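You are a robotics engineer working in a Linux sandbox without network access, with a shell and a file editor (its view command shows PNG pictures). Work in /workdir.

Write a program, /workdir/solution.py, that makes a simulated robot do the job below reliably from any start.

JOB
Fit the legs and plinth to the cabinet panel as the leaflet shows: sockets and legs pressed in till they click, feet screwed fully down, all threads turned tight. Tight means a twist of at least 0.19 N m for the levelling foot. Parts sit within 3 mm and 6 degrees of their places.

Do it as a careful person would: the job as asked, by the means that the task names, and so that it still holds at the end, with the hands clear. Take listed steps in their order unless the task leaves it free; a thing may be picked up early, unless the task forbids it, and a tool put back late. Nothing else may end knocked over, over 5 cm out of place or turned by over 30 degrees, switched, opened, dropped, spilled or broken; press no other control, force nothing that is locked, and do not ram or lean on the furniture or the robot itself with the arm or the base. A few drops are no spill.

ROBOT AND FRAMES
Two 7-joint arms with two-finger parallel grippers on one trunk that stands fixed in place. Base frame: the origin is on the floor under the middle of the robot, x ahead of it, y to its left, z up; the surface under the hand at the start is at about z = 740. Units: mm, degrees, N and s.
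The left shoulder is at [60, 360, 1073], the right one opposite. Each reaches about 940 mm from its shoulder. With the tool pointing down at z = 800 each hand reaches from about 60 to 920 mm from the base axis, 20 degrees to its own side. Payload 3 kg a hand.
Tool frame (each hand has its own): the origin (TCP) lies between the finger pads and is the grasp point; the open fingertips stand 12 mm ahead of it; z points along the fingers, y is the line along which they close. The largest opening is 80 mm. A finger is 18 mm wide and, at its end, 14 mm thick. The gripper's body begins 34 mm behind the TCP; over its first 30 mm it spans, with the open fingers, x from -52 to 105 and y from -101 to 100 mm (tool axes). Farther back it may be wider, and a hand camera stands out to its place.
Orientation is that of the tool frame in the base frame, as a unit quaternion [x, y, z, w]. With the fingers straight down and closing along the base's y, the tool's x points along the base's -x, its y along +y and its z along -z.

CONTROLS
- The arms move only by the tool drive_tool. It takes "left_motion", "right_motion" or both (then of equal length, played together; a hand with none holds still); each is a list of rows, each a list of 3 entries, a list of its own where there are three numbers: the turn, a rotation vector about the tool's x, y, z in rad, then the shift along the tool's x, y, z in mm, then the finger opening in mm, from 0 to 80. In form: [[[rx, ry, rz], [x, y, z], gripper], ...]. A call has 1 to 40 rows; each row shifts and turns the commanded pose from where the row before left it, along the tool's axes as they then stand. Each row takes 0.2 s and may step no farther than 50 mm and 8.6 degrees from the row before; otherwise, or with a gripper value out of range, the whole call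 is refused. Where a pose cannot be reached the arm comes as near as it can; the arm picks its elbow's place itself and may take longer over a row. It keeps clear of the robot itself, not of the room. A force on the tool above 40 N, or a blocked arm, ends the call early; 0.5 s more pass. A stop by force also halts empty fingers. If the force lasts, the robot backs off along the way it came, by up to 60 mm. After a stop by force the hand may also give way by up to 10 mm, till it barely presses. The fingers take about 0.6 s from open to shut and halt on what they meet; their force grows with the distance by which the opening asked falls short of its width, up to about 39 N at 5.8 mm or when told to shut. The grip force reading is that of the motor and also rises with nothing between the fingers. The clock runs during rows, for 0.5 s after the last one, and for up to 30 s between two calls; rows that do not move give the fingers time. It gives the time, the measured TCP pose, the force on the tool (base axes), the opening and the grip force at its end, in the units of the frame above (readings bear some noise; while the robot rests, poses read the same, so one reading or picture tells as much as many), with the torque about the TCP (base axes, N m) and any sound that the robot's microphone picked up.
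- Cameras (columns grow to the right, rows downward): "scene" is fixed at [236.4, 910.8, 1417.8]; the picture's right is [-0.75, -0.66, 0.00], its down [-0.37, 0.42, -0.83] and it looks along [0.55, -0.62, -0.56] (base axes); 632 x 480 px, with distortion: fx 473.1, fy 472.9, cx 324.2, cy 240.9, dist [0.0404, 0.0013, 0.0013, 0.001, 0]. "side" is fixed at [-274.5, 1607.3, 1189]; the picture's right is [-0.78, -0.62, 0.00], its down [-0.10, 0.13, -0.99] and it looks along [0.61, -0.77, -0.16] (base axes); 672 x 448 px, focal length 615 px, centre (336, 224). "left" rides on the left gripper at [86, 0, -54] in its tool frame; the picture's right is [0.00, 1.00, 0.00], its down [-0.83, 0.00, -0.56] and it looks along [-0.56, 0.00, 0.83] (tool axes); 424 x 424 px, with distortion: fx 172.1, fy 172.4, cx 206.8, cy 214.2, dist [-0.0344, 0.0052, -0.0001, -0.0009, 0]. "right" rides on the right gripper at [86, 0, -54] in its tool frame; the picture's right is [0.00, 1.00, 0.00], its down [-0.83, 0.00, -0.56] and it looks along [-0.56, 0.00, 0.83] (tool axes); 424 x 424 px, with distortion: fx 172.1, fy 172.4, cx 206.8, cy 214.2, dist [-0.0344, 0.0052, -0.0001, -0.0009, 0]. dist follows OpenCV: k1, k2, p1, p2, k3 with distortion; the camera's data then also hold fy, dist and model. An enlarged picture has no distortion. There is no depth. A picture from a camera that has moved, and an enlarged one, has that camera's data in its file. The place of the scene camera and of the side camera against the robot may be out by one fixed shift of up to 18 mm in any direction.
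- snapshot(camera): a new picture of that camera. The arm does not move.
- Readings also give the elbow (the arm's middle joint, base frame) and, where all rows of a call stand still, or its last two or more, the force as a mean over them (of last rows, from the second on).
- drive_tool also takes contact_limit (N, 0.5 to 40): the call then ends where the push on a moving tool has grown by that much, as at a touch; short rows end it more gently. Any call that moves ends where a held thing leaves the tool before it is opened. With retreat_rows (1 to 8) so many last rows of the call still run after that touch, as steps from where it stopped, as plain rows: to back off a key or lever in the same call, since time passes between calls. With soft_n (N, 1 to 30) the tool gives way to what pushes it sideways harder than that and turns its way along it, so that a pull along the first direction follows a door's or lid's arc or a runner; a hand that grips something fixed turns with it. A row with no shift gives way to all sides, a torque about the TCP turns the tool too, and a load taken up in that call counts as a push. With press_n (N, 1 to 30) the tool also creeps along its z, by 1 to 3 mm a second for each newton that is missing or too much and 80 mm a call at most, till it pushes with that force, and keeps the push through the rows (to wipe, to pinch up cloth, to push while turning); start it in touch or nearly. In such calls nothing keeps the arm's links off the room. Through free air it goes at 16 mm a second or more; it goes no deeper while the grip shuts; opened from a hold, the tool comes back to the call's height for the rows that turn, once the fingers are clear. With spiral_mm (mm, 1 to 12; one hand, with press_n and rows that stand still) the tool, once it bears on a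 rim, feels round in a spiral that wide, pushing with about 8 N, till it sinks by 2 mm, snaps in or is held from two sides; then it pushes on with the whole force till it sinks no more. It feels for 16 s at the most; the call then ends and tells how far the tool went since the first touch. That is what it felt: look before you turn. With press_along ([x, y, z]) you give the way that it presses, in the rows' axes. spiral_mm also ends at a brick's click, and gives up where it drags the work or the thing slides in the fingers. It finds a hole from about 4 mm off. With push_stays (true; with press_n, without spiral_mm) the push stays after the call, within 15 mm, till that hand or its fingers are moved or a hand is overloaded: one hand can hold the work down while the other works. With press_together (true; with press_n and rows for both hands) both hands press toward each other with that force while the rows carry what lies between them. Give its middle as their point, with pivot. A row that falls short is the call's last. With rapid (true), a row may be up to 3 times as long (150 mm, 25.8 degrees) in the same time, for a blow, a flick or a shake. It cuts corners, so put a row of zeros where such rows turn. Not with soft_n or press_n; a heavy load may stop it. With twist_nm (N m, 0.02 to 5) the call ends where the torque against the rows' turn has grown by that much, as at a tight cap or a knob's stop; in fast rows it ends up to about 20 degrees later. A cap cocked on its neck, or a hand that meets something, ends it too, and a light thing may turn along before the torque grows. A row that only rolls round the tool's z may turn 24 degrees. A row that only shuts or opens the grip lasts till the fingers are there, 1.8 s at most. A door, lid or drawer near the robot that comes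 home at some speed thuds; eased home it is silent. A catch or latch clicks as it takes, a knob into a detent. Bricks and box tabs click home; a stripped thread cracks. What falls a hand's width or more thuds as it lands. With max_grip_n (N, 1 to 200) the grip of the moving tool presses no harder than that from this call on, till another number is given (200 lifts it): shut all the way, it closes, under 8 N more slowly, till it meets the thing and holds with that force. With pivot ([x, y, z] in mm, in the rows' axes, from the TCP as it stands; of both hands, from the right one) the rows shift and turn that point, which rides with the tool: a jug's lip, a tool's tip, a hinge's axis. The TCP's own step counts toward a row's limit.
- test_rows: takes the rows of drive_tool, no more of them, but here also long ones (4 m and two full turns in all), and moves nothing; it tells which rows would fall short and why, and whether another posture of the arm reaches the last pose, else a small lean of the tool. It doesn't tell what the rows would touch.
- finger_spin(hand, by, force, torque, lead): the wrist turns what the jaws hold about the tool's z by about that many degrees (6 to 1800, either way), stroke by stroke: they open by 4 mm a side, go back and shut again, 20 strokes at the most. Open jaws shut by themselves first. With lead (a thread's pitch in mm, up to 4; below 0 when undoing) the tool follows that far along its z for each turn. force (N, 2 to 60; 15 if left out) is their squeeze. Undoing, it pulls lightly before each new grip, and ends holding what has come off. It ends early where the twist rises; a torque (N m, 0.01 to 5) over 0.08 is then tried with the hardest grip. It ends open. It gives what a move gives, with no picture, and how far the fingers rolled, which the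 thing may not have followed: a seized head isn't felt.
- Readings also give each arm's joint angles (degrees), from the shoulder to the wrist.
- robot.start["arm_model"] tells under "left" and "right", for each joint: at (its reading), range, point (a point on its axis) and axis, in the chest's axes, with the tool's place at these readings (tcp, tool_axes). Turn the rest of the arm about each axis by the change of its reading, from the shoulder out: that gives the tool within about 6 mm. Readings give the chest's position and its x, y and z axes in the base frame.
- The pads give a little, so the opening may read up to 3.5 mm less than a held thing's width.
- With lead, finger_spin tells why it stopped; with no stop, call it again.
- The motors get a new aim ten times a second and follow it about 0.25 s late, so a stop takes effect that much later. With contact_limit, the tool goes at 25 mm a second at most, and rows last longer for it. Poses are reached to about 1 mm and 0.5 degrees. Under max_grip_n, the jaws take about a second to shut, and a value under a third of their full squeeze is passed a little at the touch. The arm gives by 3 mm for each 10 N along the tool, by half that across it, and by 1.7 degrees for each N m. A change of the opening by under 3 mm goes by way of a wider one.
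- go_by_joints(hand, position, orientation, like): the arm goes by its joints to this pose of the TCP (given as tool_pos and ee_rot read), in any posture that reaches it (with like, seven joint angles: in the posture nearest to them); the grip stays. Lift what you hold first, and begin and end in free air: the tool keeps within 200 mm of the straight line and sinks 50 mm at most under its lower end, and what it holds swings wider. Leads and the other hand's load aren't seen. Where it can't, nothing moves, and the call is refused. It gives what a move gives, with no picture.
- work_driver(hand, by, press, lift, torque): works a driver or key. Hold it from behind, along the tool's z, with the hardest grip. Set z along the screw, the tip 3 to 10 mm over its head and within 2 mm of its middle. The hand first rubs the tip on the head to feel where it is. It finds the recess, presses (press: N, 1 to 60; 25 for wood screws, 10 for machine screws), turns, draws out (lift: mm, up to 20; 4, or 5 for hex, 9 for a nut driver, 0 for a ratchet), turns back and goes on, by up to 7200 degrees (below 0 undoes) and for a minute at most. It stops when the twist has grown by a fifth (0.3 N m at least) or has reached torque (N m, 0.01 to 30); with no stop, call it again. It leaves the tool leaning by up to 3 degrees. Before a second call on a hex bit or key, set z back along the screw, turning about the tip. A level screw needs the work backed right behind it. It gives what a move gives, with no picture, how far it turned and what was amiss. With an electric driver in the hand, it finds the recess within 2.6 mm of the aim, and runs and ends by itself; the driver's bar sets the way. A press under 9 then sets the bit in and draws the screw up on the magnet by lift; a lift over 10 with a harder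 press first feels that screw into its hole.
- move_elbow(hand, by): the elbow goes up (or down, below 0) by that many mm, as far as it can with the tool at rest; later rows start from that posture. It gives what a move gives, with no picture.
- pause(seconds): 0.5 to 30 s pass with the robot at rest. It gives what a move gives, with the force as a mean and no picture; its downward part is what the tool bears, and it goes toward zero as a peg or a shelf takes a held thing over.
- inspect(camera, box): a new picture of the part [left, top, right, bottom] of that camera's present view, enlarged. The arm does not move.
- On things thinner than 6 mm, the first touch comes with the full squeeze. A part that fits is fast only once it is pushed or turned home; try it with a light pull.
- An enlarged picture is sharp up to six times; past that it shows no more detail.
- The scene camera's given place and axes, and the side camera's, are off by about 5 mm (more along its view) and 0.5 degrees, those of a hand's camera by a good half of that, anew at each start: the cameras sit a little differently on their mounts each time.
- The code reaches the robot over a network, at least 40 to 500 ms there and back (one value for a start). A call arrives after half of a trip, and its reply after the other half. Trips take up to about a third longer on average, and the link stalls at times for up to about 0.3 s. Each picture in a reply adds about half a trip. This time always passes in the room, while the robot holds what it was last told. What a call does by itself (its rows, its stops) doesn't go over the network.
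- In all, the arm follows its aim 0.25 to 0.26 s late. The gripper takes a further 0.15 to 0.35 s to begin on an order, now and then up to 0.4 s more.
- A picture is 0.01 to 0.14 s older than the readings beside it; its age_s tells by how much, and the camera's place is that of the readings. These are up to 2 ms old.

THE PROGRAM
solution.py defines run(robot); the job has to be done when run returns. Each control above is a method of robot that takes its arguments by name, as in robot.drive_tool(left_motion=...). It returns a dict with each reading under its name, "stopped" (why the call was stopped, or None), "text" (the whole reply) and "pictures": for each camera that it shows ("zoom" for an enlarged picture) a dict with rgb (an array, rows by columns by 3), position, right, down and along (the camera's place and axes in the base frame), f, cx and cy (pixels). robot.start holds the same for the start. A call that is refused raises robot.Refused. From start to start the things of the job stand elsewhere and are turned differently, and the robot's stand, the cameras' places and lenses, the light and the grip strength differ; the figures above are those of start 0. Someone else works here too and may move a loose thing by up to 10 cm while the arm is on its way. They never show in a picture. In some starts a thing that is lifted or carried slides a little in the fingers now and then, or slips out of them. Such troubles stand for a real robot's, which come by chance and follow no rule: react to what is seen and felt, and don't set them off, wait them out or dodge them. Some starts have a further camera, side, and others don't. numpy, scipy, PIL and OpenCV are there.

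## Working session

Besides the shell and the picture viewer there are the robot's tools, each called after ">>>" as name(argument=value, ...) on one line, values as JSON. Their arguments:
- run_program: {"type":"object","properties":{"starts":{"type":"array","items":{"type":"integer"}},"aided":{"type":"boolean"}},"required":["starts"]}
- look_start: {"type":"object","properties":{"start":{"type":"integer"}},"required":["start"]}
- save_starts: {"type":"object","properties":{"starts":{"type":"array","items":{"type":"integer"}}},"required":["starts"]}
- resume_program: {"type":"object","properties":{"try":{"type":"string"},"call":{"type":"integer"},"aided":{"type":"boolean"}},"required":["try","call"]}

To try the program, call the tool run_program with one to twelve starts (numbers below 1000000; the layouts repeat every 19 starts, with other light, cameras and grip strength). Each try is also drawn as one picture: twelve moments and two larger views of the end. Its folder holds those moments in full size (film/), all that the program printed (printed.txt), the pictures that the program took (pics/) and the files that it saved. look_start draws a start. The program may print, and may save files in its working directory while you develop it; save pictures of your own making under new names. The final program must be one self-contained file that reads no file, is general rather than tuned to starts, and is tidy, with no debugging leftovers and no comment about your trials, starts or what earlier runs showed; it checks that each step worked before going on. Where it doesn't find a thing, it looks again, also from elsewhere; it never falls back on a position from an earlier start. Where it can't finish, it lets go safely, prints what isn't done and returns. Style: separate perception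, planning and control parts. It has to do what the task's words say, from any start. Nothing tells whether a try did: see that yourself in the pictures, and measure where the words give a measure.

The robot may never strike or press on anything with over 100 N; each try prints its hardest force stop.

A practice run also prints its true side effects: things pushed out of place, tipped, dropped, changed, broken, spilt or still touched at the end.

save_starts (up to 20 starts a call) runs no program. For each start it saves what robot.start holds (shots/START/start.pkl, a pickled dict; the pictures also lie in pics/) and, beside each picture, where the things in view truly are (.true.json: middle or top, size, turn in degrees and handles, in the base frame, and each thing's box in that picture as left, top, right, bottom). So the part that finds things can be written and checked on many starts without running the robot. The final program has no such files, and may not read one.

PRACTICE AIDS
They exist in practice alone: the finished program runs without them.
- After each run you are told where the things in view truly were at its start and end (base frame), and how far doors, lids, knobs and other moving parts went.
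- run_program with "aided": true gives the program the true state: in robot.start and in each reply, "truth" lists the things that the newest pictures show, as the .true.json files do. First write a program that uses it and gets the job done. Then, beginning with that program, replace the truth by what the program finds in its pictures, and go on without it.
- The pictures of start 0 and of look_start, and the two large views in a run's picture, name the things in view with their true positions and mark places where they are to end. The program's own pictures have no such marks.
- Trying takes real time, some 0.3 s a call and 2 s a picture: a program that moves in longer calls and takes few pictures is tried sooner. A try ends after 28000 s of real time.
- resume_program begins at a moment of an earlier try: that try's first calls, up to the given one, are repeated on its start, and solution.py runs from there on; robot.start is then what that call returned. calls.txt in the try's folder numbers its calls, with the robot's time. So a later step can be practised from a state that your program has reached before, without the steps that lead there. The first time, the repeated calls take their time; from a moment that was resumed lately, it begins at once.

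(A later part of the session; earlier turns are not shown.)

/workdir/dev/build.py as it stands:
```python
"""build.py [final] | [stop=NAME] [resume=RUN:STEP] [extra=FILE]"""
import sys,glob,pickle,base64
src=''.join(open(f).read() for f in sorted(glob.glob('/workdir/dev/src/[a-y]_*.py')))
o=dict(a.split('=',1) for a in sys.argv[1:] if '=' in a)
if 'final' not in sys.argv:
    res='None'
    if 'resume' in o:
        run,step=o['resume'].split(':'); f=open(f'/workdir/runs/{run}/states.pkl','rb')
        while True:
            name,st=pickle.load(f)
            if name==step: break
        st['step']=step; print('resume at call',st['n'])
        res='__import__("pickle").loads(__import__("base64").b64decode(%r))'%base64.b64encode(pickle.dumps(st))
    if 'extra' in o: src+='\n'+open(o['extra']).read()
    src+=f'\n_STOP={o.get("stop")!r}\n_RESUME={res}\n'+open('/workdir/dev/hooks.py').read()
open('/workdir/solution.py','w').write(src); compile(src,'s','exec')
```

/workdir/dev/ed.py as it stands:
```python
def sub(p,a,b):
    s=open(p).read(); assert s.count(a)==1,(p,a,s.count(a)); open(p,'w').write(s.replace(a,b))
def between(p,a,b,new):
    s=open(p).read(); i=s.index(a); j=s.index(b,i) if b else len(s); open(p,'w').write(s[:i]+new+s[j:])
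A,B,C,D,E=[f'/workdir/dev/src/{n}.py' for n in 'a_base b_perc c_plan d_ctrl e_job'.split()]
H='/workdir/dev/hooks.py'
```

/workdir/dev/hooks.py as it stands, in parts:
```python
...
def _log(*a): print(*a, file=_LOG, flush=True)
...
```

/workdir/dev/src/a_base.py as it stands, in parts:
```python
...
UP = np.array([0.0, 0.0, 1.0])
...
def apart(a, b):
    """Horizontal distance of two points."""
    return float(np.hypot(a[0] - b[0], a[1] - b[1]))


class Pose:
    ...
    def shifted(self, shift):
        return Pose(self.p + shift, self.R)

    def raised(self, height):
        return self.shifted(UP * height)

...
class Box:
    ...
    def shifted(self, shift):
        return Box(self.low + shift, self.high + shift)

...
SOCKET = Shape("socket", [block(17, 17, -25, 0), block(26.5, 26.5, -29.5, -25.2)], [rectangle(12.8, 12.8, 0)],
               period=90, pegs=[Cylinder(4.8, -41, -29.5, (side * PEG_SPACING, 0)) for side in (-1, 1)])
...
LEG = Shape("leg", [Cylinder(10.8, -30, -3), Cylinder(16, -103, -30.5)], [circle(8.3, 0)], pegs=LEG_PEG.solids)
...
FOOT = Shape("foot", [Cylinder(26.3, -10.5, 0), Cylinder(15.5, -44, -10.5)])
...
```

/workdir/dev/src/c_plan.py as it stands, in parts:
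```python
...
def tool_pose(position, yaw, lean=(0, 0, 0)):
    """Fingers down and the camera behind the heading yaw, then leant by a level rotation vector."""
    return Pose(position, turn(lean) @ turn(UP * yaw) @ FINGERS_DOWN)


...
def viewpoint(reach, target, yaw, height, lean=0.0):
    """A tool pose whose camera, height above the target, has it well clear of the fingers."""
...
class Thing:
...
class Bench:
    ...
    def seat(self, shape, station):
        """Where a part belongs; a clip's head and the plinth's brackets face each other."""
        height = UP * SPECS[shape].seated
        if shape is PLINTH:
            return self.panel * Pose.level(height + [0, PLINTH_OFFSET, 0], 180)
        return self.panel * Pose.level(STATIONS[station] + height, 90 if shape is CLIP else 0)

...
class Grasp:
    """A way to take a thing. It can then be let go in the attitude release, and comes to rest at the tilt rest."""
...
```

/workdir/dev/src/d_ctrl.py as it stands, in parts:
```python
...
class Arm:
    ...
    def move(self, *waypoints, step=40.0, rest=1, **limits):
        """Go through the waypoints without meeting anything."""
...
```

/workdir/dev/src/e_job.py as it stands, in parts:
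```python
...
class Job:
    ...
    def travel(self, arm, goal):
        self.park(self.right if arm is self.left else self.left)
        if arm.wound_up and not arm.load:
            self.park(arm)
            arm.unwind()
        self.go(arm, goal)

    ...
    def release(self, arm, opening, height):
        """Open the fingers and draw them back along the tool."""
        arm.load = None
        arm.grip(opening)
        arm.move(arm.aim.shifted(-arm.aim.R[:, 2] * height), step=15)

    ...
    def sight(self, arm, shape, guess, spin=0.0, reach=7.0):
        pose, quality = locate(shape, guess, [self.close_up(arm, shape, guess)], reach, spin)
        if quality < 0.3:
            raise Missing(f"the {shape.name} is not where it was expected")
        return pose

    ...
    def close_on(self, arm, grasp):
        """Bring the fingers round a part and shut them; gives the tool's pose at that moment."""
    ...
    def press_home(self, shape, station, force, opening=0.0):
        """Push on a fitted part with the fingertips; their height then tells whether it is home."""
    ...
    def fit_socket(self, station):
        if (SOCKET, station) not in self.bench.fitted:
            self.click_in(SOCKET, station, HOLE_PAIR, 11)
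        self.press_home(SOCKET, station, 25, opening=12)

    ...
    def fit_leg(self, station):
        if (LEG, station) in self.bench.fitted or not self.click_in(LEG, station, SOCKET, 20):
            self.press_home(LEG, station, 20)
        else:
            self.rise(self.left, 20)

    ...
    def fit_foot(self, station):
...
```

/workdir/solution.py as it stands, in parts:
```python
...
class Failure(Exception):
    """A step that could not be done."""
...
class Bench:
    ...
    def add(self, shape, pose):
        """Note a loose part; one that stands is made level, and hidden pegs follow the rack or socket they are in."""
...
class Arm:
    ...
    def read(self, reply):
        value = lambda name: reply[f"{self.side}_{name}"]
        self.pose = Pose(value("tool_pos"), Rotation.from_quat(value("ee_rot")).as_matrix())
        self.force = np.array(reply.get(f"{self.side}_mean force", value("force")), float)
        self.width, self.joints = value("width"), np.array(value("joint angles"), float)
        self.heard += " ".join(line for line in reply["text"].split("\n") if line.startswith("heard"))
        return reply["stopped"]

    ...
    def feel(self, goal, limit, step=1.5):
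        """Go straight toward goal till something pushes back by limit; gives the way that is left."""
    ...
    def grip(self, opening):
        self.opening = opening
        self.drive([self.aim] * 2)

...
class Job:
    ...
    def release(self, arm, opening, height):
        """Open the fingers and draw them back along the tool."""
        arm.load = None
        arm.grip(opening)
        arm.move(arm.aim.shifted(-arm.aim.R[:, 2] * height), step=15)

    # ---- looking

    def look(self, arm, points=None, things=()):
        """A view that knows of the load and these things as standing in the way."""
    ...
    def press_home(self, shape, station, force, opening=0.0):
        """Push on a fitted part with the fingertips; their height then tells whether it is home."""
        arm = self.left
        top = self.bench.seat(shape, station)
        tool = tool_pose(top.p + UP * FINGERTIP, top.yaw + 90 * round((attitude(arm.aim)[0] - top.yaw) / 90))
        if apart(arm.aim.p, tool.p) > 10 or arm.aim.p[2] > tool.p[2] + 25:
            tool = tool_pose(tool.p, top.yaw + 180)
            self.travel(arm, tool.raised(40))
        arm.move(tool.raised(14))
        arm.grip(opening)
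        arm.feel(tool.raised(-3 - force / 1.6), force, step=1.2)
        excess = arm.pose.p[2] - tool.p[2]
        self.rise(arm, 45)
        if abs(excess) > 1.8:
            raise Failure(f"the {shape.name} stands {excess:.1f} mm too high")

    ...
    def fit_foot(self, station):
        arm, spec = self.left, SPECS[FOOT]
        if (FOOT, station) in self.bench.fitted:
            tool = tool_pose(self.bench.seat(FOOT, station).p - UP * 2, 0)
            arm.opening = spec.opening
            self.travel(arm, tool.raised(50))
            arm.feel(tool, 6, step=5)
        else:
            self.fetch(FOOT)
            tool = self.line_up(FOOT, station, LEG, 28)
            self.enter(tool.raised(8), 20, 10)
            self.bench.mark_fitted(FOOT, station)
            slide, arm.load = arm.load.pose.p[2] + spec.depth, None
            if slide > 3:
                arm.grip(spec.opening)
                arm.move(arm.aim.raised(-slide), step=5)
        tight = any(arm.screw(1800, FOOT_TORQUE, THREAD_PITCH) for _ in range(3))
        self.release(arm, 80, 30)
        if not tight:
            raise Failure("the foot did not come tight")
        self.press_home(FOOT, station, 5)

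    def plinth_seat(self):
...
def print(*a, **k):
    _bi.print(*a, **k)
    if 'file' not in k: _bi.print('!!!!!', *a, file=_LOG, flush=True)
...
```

```bash
cd /workdir && awk '/===== the first socket/,/TR leg/' runs/045_start161/log.txt | sed -n '14,34p;48,58p;72,90p' | cut -c1-175; echo; for r in runs/043*; do echo -n "${r##*start}: "; awk '/=====/{s=$2 $3; if ($2=="the") s=$3 $4} /heard/{sub(/.*heard: /,""); printf "%s:%s  ", s, $0}' $r/log.txt; echo; done
```

```text
  46   locate hole pair [759.48  93.11 757.71] d[ 0.62 -0.46  0.  ] yaw-100.7 dang0.0 tilt0.0 q0.97 
  47 l n5 [757.5  86.6 831.2] y-101 l0.8 e[3.3 0.3 0.5] a0.4 F[-0.2  0.2 -0.5] w32.9 j[-3,61,37,-36] 
  48 l n3 [757.5  86.6 821.2] y-101 l0.8 e[1.1 1.1 0.6] a0.3 F[ 0.3  0.1 -0.2] w32.9 j[-3,62,37,-37] 
  49 l n2 [757.5  86.6 815.2] y-101 l0.8 e[ 0.9 -0.2  0.3] a0.3 F[ 0.1 -0.4 -0.8] w32.9 j[-3,62,37,-37] 
  50 l n2 [757.5  86.6 812.2] y-101 l0.8 e[-0.2  0.4  0.3] a0.2 F[-0.3  0.1 -0.1] w32.9 j[-3,62,36,-37] 
  51 l n10 [757.5  86.6 798.2] y-101 l0.8 e[0.4 0.9 7.3] a0.1 F[-0.2 -1.   0.6] w32.9 j[-3,63,36,-37] 7 row 8 (left hand): CONTACT
  52 l n3 [757.5  86.6 803. ] y-101 l0.8 e[0.4 0.9 2.5] a0.2 F[-1.1  0.7  3.8] w32.9 j[-3,63,36,-37] 
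  53 l n3 [757.3  86.7 800.5] y-101 l0.8 e[0.4 0.2 4. ] a0.2 F[-1.9  0.4  7.3] w32.9 j[-2,63,36,-37] 
  54 l n3 [757.1  86.7 798. ] y-101 l0.8 e[ 0.7 -0.6  5.5] a0.2 F[-3.3  0.1  9. ] w32.9 j[-2,63,36,-37] 
  55 l n3 [756.7  86.7 795.5] y-101 l0.8 e[ 0.9 -0.4  7.4] a0.2 F[-2.9 -1.1 12.4] w32.9 j[-2,63,36,-37] 
  56 l n3 [756.4  86.6 793. ] y-101 l0.8 e[ 1.1 -0.6  9.4] a0.1 F[-3.3 -0.4 14.4] w32.9 j[-2,63,36,-37] 
  57 l n3 [756.   86.5 790.5] y-101 l0.8 e[ 1.3 -0.8 11.1] a0.2 F[-3.  -0.8 17.3] w32.9 j[-2,63,36,-37] 
  58 l n3 [755.6  86.4 788. ] y-101 l0.8 e[ 1.8 -0.2  9.8] a0.4 F[-3.7 -0.6 16.5] w32.9 j[-2,64,36,-37]  heard: snap
  59 l n2 [757.4  86.2 797.8] y-101 l0.8 e[0.1 0.1 0. ] a0.3 F[-1.8 -1.7  2.4] w32.9 j[-2,64,36,-37] 
  60 l n2 [757.4  86.2 797.8] y-101 l0.8 e[ 0.4  1.4 -0.6] a0.3 F[-0.6 -0.8  0.8] w56.1 j[-2,63,35,-37] 
  61 l n3 [757.6  86.5 825.8] y-101 l0.8 e[-0.1  1.4 -0.4] a0.4 F[-0.3 -0.4 -0.1] w56.1 j[-3,60,36,-36] 
  62 l n27 [759.5  92.8 840. ] y79 l0.0 e[1.  0.5 0.6] a0.3 F[ 0.1 -0.4 -0.5] w56.1 j[16,52,7,-7] 
  63 l n2 [759.5  92.8 814. ] y79 l0.0 e[-1.2 -0.5 -1.1] a0.3 F[-0.1  0.  -0.7] w56.1 j[16,55,7,-7] 
  64 l n2 [759.5  92.8 814. ] y79 l0.0 e[-1.1 -0.4 -0.8] a0.3 F[-0.1 -0.1  0.2] w12.5 j[16,55,7,-7] 
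  65 l n28 [759.5  92.8 781.4] y79 l0.0 e[ 1.1 -0.2 18.8] a0.3 F[0.3 0.2 3.4] w12.4 j[16,57,6,-7] 25 row 24 (left hand): CONTACT
  66 l n4 [759.5  92.8 845.2] y79 l0.0 e[ 0.8 -0.3  0.6] a0.3 F[ 0.  -0.1  0.3] w12.5 j[16,52,7,-6] 
  85 l n2 [759.5  92.7 815.9] y-101 l0.0 e[-2.2 -1.2 -1. ] a0.3 F[-0.1  0.5  0.2] w55.7 j[6,57,22,-23] 
  86 l n3 [759.5  92.7 804.9] y-101 l0.0 e[-1.3 -1.  -0.9] a0.3 F[ 0.3  0.1 -0.6] w55.7 j[6,58,22,-23] 
  87 l n2 [759.5  92.7 804.9] y-101 l0.0 e[-0.3  0.5  0.3] a0.4 F[-0.5 -0.1 -0.4] w55.7 j[6,58,22,-23] 
  88 l n5 [759.5  92.7 783.9] y-101 l0.0 e[1.8 2.8 1.9] a0.3 F[-0.4  0.1 -0.3] w55.7 j[6,60,21,-23] 6 
  89 l n2 [759.5  92.7 783.9] y-101 l0.0 e[1.7 2.7 1.7] a0.3 F[-1.8  0.5  0.4] w33.4 j[6,61,21,-23] 
  90 l n37 [585.  134.  784.9] y178 l0.0 e[1.7 3.4 1.9] a0.7 F[2.3 0.2 0.4] w33.4 j[-14,39,36,-42] 25 
  91 l n2 [585.  134.  784.9] y178 l0.0 e[0.9 3.7 1.5] a0.4 F[ 0.8  0.2 -0.2] w56.2 j[-15,39,36,-41] 
  92 l n4 [585.  134.  829.9] y178 l0.0 e[-0.5  4.8  1.8] a0.4 F[0.2 0.8 0.3] w56.2 j[-19,34,41,-36] 
  93 l n31 [ 658.4  198.5 1033.7] y-0 l0.0 e[1.9 3.3 1.9] a0.1 F[-0.1  0.5 -0.6] w56.2 j[-14,16,32,-10] 
  94   locate panel [693.9  195.01 757.71] d[ 1.44 -3.54  0.  ] yaw177.9 dang1.6 tilt0.0 q0.79 est-true [-0.1   0.01 -0.29] yaw -0.1 truetilt 0
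===== freeing the parts call 94 clock 233.9 cpu 46
 106   locate_held leg [586.98 137.28 988.96] d[0.72 0.62 0.05] yaw-2.1 dang0.9 tilt0.7 q0.70 est-true [ 1.24  0.45 -0.54] yaw -0.1 truetilt 0
 107   locate socket [586.83 138.34 787.91] d[0.16 1.39 0.  ] yaw177.9 dang0.0 tilt0.0 q0.46 est-true [ 1.83  1.34 -1.59] yaw -0.1 truetilt 3
 108 l n7 [585.5 137.6 918.3] y-2 l0.8 e[ 0.5  0.8 -1.2] a0.3 F[ 0.5 -0.3 -0.5] w21.4 j[-5,17,28,-12] 
 109 l n2 [585.5 137.6 908.3] y-2 l0.8 e[ 0.3  0.7 -0. ] a0.1 F[ 0.5  0.3 -1.1] w21.4 j[-5,18,28,-13] 
 110 l n2 [585.5 137.6 902.3] y-2 l0.8 e[ 0.7  0.6 -0.2] a0.0 F[-0.4  0.2 -0.4] w21.4 j[-4,19,28,-13] 
 111 l n2 [585.5 137.6 899.3] y-2 l0.8 e[-0.6  0.8  1.4] a0.1 F[-0.2 -0.6 -0.7] w21.4 j[-4,19,27,-14] 
 112 l n16 [585.5 137.6 876.3] y-2 l0.8 e[-0.6 -0.2  1.5] a0.0 F[ 0.9 -0.1 -0.1] w21.4 j[-3,22,26,-16] 7 row 16 (left hand): CONTACT heard: snap
 113 l n2 [584.9 137.4 877.8] y-2 l0.8 e[-0.4  0.1  0. ] a0.2 F[ 2.3 -1.2 -0.4] w21.4 j[-3,22,26,-16] 
 114 l n2 [584.9 137.4 877.8] y-2 l0.8 e[-0.4  0.3 -0.2] a0.4 F[ 0.7 -0.3 -0.3] w44.2 j[-3,22,26,-15] 
 115 l n4 [584.4 137.7 915.8] y-2 l0.8 e[ 0.1  1.6 -0.3] a0.3 F[-0.1  0.  -0.6] w44.2 j[-5,18,28,-12] 
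 116 l n3 [584.4 137.7 935.8] y-2 l0.8 e[ 0.3  0.5 -0.7] a0.4 F[-0.4  0.2  0.3] w44.2 j[-5,15,28,-10] 
   TR leg panel[693.0, 195.0, 749.0]t0 socket[586.0, 137.0, 769.0]t1 tube[585.0, 138.0, 831.0]t1

160: firstsocket:snap  socket1:snap  socket3:snap  socket4:snap  leg3:snap  leg1:snap  leg4:snap  leg2:snap  
161: firstsocket:snap  socket1:snap  socket2:snap  socket3:snap  leg3:snap  leg1:snap  leg4:snap  leg2:snap  
162: firstsocket:snap  socket1:snap  socket2:snap  socket3:snap  leg3:snap  leg1:snap  leg4:snap  leg2:snap  
163: firstsocket:snap  socket1:snap  socket2:snap  socket4:snap  leg3:snap  leg1:snap  leg4:snap  leg2:snap  
164: firstsocket:snap  socket1:snap  socket3:snap  socket4:snap  leg3:snap  leg1:snap  leg4:snap  leg2:snap  
165: firstsocket:snap  socket1:snap  socket3:snap  socket4:snap  leg3:snap  leg1:snap  leg4:snap  leg2:snap  
166: firstsocket:snap  socket1:snap  socket2:snap  socket3:snap  leg3:snap  leg1:snap  leg4:snap  leg2:snap  
167: firstsocket:snap  socket1:snap  socket3:snap  socket4:snap  leg3:snap  leg1:snap  leg4:snap  leg2:snap  
168: firstsocket:snap  socket1:snap  socket2:snap  socket3:snap  leg3:snap  leg1:snap  leg4:snap  leg2:snap  
169: firstsocket:snap  socket1:snap  socket2:snap  socket3:snap  leg3:snap  leg1:snap  leg4:snap  leg2:snap  
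```

```bash
cd /workdir && cat > dev/x_lean.py <<'E'

# experiment: measure the lean of a leg and push it upright
def _measure(self, station, side):
    arm, bench = self.left, self.bench
    foot, socket = bench.seat(FOOT, station), bench.seat(SOCKET, station)
    self.travel(arm, viewpoint(arm.reach, socket.p + UP * 60, side, 210, 10))
    f = self.sight(arm, FOOT, foot); s = self.sight(arm, SOCKET, socket)
    _log('   LEAN', station, side, (f.p - s.p)[:2])
    return f, s
def _tr(tag):
    T = _S['robot'].r.snapshot(camera='scene').get('truth', []); st = _S['job'].bench.seat(LEG, _S['st']).p
    _log('   TR', tag, *[f"{t['name'].split()[-1]}{t['centre']}t{t['tilt']}" for t in T if apart(t['centre'], st) < 20 or 'panel' in t['name']])
def _shove(self, station, shift):
    arm = self.left
    f, s = _measure(self, station, 0)
    tool = tool_pose(f.p - UP * 6, 0)
    arm.opening = 74.0
    self.travel(arm, tool.raised(40))
    self.close_on(arm, Grasp(Thing(FOOT, f), tool)); _tr('gripped')
    arm.move(arm.aim.shifted((s.p - f.p) * [1, 1, 0] if shift is None else shift), step=1, rest=3)
    _tr(f'moved {shift}')
    self.release(arm, 74, 40)
    _tr('released')
def _push(self, station):
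    _measure(self, station, 0)
    for k in range(2):
        try: self.press_home(FOOT, station, 20)
        except Failure as e: _log(e)
        _tr('pressed')
def _exp(self):
    station = _S['st']; _tr('foot')
    try:
        for shift in ((0, 4, 0), 'press', None, (0, -5, 0), None, (4, 0, 0), 'press', None):
            if shift == 'press': _push(self, station)
            else: _shove(self, station, None if shift is None else np.array(shift, float))
        _measure(self, station, 0)
    except Failure as e: _log('exp failed', e)
_steps0 = Job.steps
def _few(self):
    if not self.left.robot.start.get('truth'):
        yield from _steps0(self); return
    def st():
        _S['st'] = next(k for s, k in self.bench.fitted); return _S['st']
    yield from list(_steps0(self))[:4]
    yield 'socket', lambda: self.fit_socket(st())
    yield 'leg', lambda: self.fit_leg(st())
    yield 'foot', lambda: self.fit_foot(st())
    yield 'exp', functools.partial(_exp, self)
Job.steps = _few
E
python dev/build.py extra=dev/x_lean.py
```

```text
(no output)
```

>>> run_program(starts=[161,164], aided=true)

```text
start 161: the program ran to its end; ended at 588 s after 265 calls; force stops 0; side effects: none; picture: runs/046_start161/film.png
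truly, at the start (base frame, mm): cabinet bottom panel middle [717.0, 208.0, 749.0], turned -101.0 degrees; plinth clip middle [634.0, -14.0, 749.0], turned -93.0 degrees; plinth clip middle [616.0, -117.0, 749.0], turned -91.0 degrees; cabinet plinth middle [732.0, -207.0, 816.0], turned -90.0 degrees; leg socket middle [611.0, 430.0, 767.0], turned -90.0 degrees; leg tube middle [613.0, 530.0, 806.0], turned -90.0 degrees; levelling foot middle [718.0, -20.0, 762.0], turned -92.0 degrees; leg socket middle [695.0, 430.0, 767.0], turned -90.0 degrees; leg tube middle [689.0, 530.0, 806.0], turned -90.0 degrees; levelling foot middle [696.0, -131.0, 762.0], turned -105.0 degrees; leg socket middle [779.0, 430.0, 767.0], turned -90.0 degrees; leg tube middle [765.0, 530.0, 806.0], turned -90.0 degrees; levelling foot middle [792.0, -14.0, 762.0], turned -84.0 degrees; leg socket middle [863.0, 430.0, 767.0], turned -90.0 degrees; leg tube middle [841.0, 530.0, 806.0], turned -90.0 degrees; levelling foot middle [887.0, -17.0, 762.0], turned -94.0 degrees
truly, at the end (base frame, mm): cabinet bottom panel middle [693.0, 195.0, 749.0], turned 176.0 degrees; plinth clip middle [634.0, -14.0, 749.0], turned -93.0 degrees; plinth clip middle [616.0, -117.0, 749.0], turned -91.0 degrees; cabinet plinth middle [732.0, -207.0, 816.0], turned -90.0 degrees; leg socket middle [584.0, 140.0, 768.0], turned -4.0 degrees; leg tube middle [585.0, 140.0, 830.0], turned -94.0 degrees; levelling foot middle [586.0, 141.0, 886.0], turned -59.0 degrees; leg socket middle [695.0, 430.0, 767.0], turned -90.0 degrees; leg tube middle [689.0, 530.0, 806.0], turned -90.0 degrees; levelling foot middle [696.0, -131.0, 762.0], turned -105.0 degrees; leg socket middle [779.0, 430.0, 767.0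], turned -90.0 degrees; leg tube middle [765.0, 530.0, 806.0], turned -90.0 degrees; levelling foot middle [792.0, -14.0, 762.0], turned -84.0 degrees; leg socket middle [863.0, 430.0, 767.0], turned -90.0 degrees; leg tube middle [841.0, 530.0, 806.0], turned -90.0 degrees; levelling foot middle [887.0, -17.0, 762.0], turned -94.0 degrees
All parts are fitted.

start 164: the program ran to its end; ended at 678 s after 325 calls; force stops 0; side effects: none; picture: runs/046_start164/film.png
truly, at the start (base frame, mm): cabinet bottom panel middle [795.0, 231.0, 749.0], turned -90.0 degrees; plinth clip middle [604.0, 92.0, 749.0], turned -90.0 degrees; plinth clip middle [606.0, -17.0, 749.0], turned -93.0 degrees; cabinet plinth middle [732.0, -207.0, 816.0], turned -90.0 degrees; leg socket middle [611.0, 430.0, 767.0], turned -90.0 degrees; leg tube middle [613.0, 530.0, 806.0], turned -90.0 degrees; levelling foot middle [705.0, -19.0, 762.0], turned -91.0 degrees; leg socket middle [695.0, 430.0, 767.0], turned -90.0 degrees; leg tube middle [689.0, 530.0, 806.0], turned -90.0 degrees; levelling foot middle [713.0, -123.0, 762.0], turned -111.0 degrees; leg socket middle [779.0, 430.0, 767.0], turned -90.0 degrees; leg tube middle [765.0, 530.0, 806.0], turned -90.0 degrees; levelling foot middle [842.0, 23.0, 762.0], turned -93.0 degrees; leg socket middle [863.0, 430.0, 767.0], turned -90.0 degrees; leg tube middle [841.0, 530.0, 806.0], turned -90.0 degrees; levelling foot middle [873.0, -63.0, 762.0], turned -86.0 degrees
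truly, at the end (base frame, mm): cabinet bottom panel middle [695.0, 198.0, 749.0], turned -178.0 degrees; plinth clip middle [631.0, 663.0, 749.0], turned -87.0 degrees; plinth clip middle [606.0, -17.0, 749.0], turned -93.0 degrees; cabinet plinth middle [732.0, -207.0, 816.0], turned -90.0 degrees; leg socket middle [587.0, 274.0, 768.0], turned 2.0 degrees; leg tube middle [588.0, 274.0, 830.0], turned -90.0 degrees; levelling foot middle [588.0, 274.0, 886.0], turned -56.0 degrees; leg socket middle [695.0, 430.0, 767.0], turned -90.0 degrees; leg tube middle [689.0, 530.0, 806.0], turned -90.0 degrees; levelling foot middle [713.0, -123.0, 762.0], turned -111.0 degrees; leg socket middle [779.0, 430.0, 767.0], turned -90.0 degrees; leg tube middle [765.0, 530.0, 806.0], turned -90.0 degrees; levelling foot middle [601.0, -165.0, 762.0], turned -153.0 degrees; leg socket middle [863.0, 430.0, 767.0], turned -90.0 degrees; leg tube middle [841.0, 530.0, 806.0], turned -90.0 degrees; levelling foot middle [873.0, -63.0, 762.0], turned -86.0 degrees
foot: the foot is not where it was expected
All parts are fitted.
```

```bash
cd /workdir && python dev/build.py final; for s in 161 164; do grep -h '!!!!!\| TR \|LEAN\|exp failed\|too high' runs/046_start$s/log.txt | sed 's/\.0//g' | cut -c1-170; echo; done
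```

```text
   TR foot panel[693, 193, 749]t0 socket[585, 138, 768]t0 tube[585, 138, 830]t0 foot[585, 138, 886]t0
   LEAN 3 0 [-0.64  0.34]
   TR gripped panel[693, 193, 749]t0 socket[585, 138, 768]t1 tube[585, 139, 830]t1 foot[585, 139, 886]t1
   TR moved [0. 4. 0.] panel[693, 195, 749]t0 socket[584, 140, 768]t1 tube[584, 141, 830]t1 foot[584, 142, 886]t1
   TR released panel[693, 195, 749]t0 socket[584, 140, 768]t1 tube[584, 141, 830]t1 foot[585, 142, 886]t1
   LEAN 3 0 [-04  1.76]
   TR pressed panel[693, 195, 749]t0 socket[584, 140, 768]t0 tube[585, 140, 830]t0 foot[585, 140, 885]t0
   TR pressed panel[693, 195, 749]t0 socket[584, 140, 768]t0 tube[585, 140, 830]t0 foot[585, 140, 885]t0
   LEAN 3 0 [ 05 -0.26]
   TR gripped panel[693, 195, 749]t0 socket[584, 140, 768]t0 tube[585, 140, 830]t0 foot[585, 141, 885]t0
   TR moved None panel[693, 195, 749]t0 socket[584, 140, 768]t0 tube[584, 140, 830]t0 foot[584, 141, 886]t0
   TR released panel[693, 195, 749]t0 socket[584, 140, 768]t0 tube[584, 140, 830]t0 foot[584, 141, 886]t0
   LEAN 3 0 [-0.46  0.36]
   TR gripped panel[693, 195, 749]t0 socket[584, 140, 768]t1 tube[584, 141, 830]t1 foot[584, 142, 886]t1
   TR moved [ 0. -5.  0.] panel[693, 195, 749]t0 socket[584, 140, 768]t0 tube[584, 139, 830]t0 foot[584, 139, 886]t0
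   TR released panel[693, 195, 749]t0 socket[584, 140, 768]t0 tube[584, 140, 830]t0 foot[584, 139, 886]t0
   LEAN 3 0 [-0.55 -0.95]
   TR gripped panel[693, 195, 749]t0 socket[584, 140, 768]t0 tube[584, 139, 830]t1 foot[584, 139, 886]t1
   TR moved None panel[693, 195, 749]t0 socket[584, 140, 768]t0 tube[584, 140, 830]t0 foot[584, 139, 886]t0
   TR released panel[693, 195, 749]t0 socket[584, 140, 768]t0 tube[584, 140, 830]t0 foot[584, 140, 886]t0
   LEAN 3 0 [-0.23 -0.63]
   TR gripped panel[693, 195, 749]t0 socket[584, 140, 768]t0 tube[584, 140, 830]t0 foot[584, 140, 886]t0
   TR moved [4. 0. 0.] panel[693, 195, 749]t0 socket[584, 140, 768]t1 tube[585, 140, 830]t1 foot[586, 140, 886]t1
   TR released panel[693, 195, 749]t0 socket[584, 140, 768]t1 tube[585, 140, 830]t1 foot[586, 140, 886]t1
   LEAN 3 0 [ 0.79 -0.32]
   TR pressed panel[693, 195, 749]t0 socket[584, 140, 768]t1 tube[585, 140, 830]t1 foot[586, 140, 886]t1
   TR pressed panel[693, 195, 749]t0 socket[585, 140, 768]t1 tube[585, 140, 830]t1 foot[586, 140, 886]t1
   LEAN 3 0 [ 1.   -0.51]
   TR gripped panel[693, 195, 749]t0 socket[585, 140, 768]t1 tube[585, 140, 830]t1 foot[586, 141, 886]t1
   TR moved None panel[693, 195, 749]t0 socket[585, 140, 768]t1 tube[585, 141, 830]t1 foot[586, 141, 886]t1
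   TR released panel[693, 195, 749]t0 socket[584, 140, 768]t1 tube[585, 140, 830]t1 foot[586, 141, 886]t1
   LEAN 3 0 [0.84 0.11]
!!!!! All parts are fitted.

!!!!! foot: the foot is not where it was expected
   TR foot panel[695, 198, 749]t0 socket[587, 274, 768]t0 tube[587, 274, 830]t0 foot[586, 274, 886]t0
   LEAN 1 0 [-0.49 -04]
   TR gripped panel[695, 198, 749]t0 socket[587, 274, 768]t0 tube[587, 274, 830]t0 foot[586, 274, 885]t0
   TR moved [0. 4. 0.] panel[694, 199, 749]t0 socket[587, 276, 768]t0 tube[587, 276, 830]t1 foot[586, 277, 886]t0
   TR released panel[694, 199, 749]t0 socket[587, 276, 768]t0 tube[587, 276, 830]t0 foot[587, 276, 886]t0
   LEAN 1 0 [-0.58  0.7 ]
   TR pressed panel[694, 199, 749]t0 socket[587, 275, 768]t0 tube[587, 276, 830]t0 foot[587, 276, 885]t0
   TR pressed panel[694, 199, 749]t0 socket[587, 275, 768]t0 tube[587, 275, 830]t0 foot[587, 275, 885]t0
   LEAN 1 0 [ 03 -0.21]
   TR gripped panel[694, 199, 749]t0 socket[587, 275, 768]t0 tube[587, 275, 830]t0 foot[587, 275, 885]t0
   TR moved None panel[694, 199, 749]t0 socket[587, 275, 768]t0 tube[587, 275, 830]t0 foot[587, 275, 885]t0
   TR released panel[694, 199, 749]t0 socket[587, 275, 768]t0 tube[587, 275, 830]t0 foot[587, 275, 885]t0
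   LEAN 1 0 [-02 -0.3 ]
   TR gripped panel[694, 199, 749]t0 socket[587, 275, 768]t0 tube[587, 276, 830]t0 foot[587, 276, 885]t0
   TR moved [ 0. -5.  0.] panel[695, 198, 749]t0 socket[587, 274, 768]t0 tube[587, 273, 830]t0 foot[587, 273, 885]t0
   TR released panel[695, 198, 749]t0 socket[587, 273, 768]t0 tube[587, 273, 830]t0 foot[587, 273, 885]t0
   LEAN 1 0 [-06 -0.78]
   TR gripped panel[695, 198, 749]t0 socket[587, 273, 768]t0 tube[587, 273, 830]t0 foot[587, 272, 886]t0
   TR moved None panel[695, 198, 749]t0 socket[587, 273, 768]t0 tube[587, 273, 830]t0 foot[587, 273, 886]t0
   TR released panel[695, 198, 749]t0 socket[587, 273, 768]t0 tube[587, 274, 830]t0 foot[587, 274, 886]t0
   LEAN 1 0 [0.29 0.1 ]
   TR gripped panel[695, 198, 749]t0 socket[587, 273, 768]t0 tube[587, 273, 830]t0 foot[587, 273, 885]t0
   TR moved [4. 0. 0.] panel[695, 198, 749]t0 socket[587, 274, 768]t1 tube[589, 274, 830]t1 foot[590, 274, 886]t1
   TR released panel[695, 198, 749]t0 socket[588, 274, 768]t1 tube[589, 274, 830]t1 foot[590, 274, 886]t1
   LEAN 1 0 [ 2.17 -0.14]
   TR pressed panel[695, 198, 749]t0 socket[588, 274, 768]t1 tube[589, 274, 830]t1 foot[590, 274, 886]t1
   TR pressed panel[695, 198, 749]t0 socket[588, 274, 768]t1 tube[589, 274, 830]t1 foot[590, 274, 886]t1
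   LEAN 1 0 [ 2.32 -0.14]
   TR gripped panel[695, 198, 749]t0 socket[588, 274, 768]t1 tube[589, 274, 830]t1 foot[590, 274, 886]t1
   TR moved None panel[695, 198, 749]t0 socket[588, 274, 768]t1 tube[588, 274, 830]t1 foot[589, 274, 886]t1
   TR released panel[695, 198, 749]t0 socket[587, 274, 768]t0 tube[588, 274, 830]t0 foot[588, 274, 886]t0
   LEAN 1 0 [ 13 -0.14]
!!!!! All parts are fitted.
```

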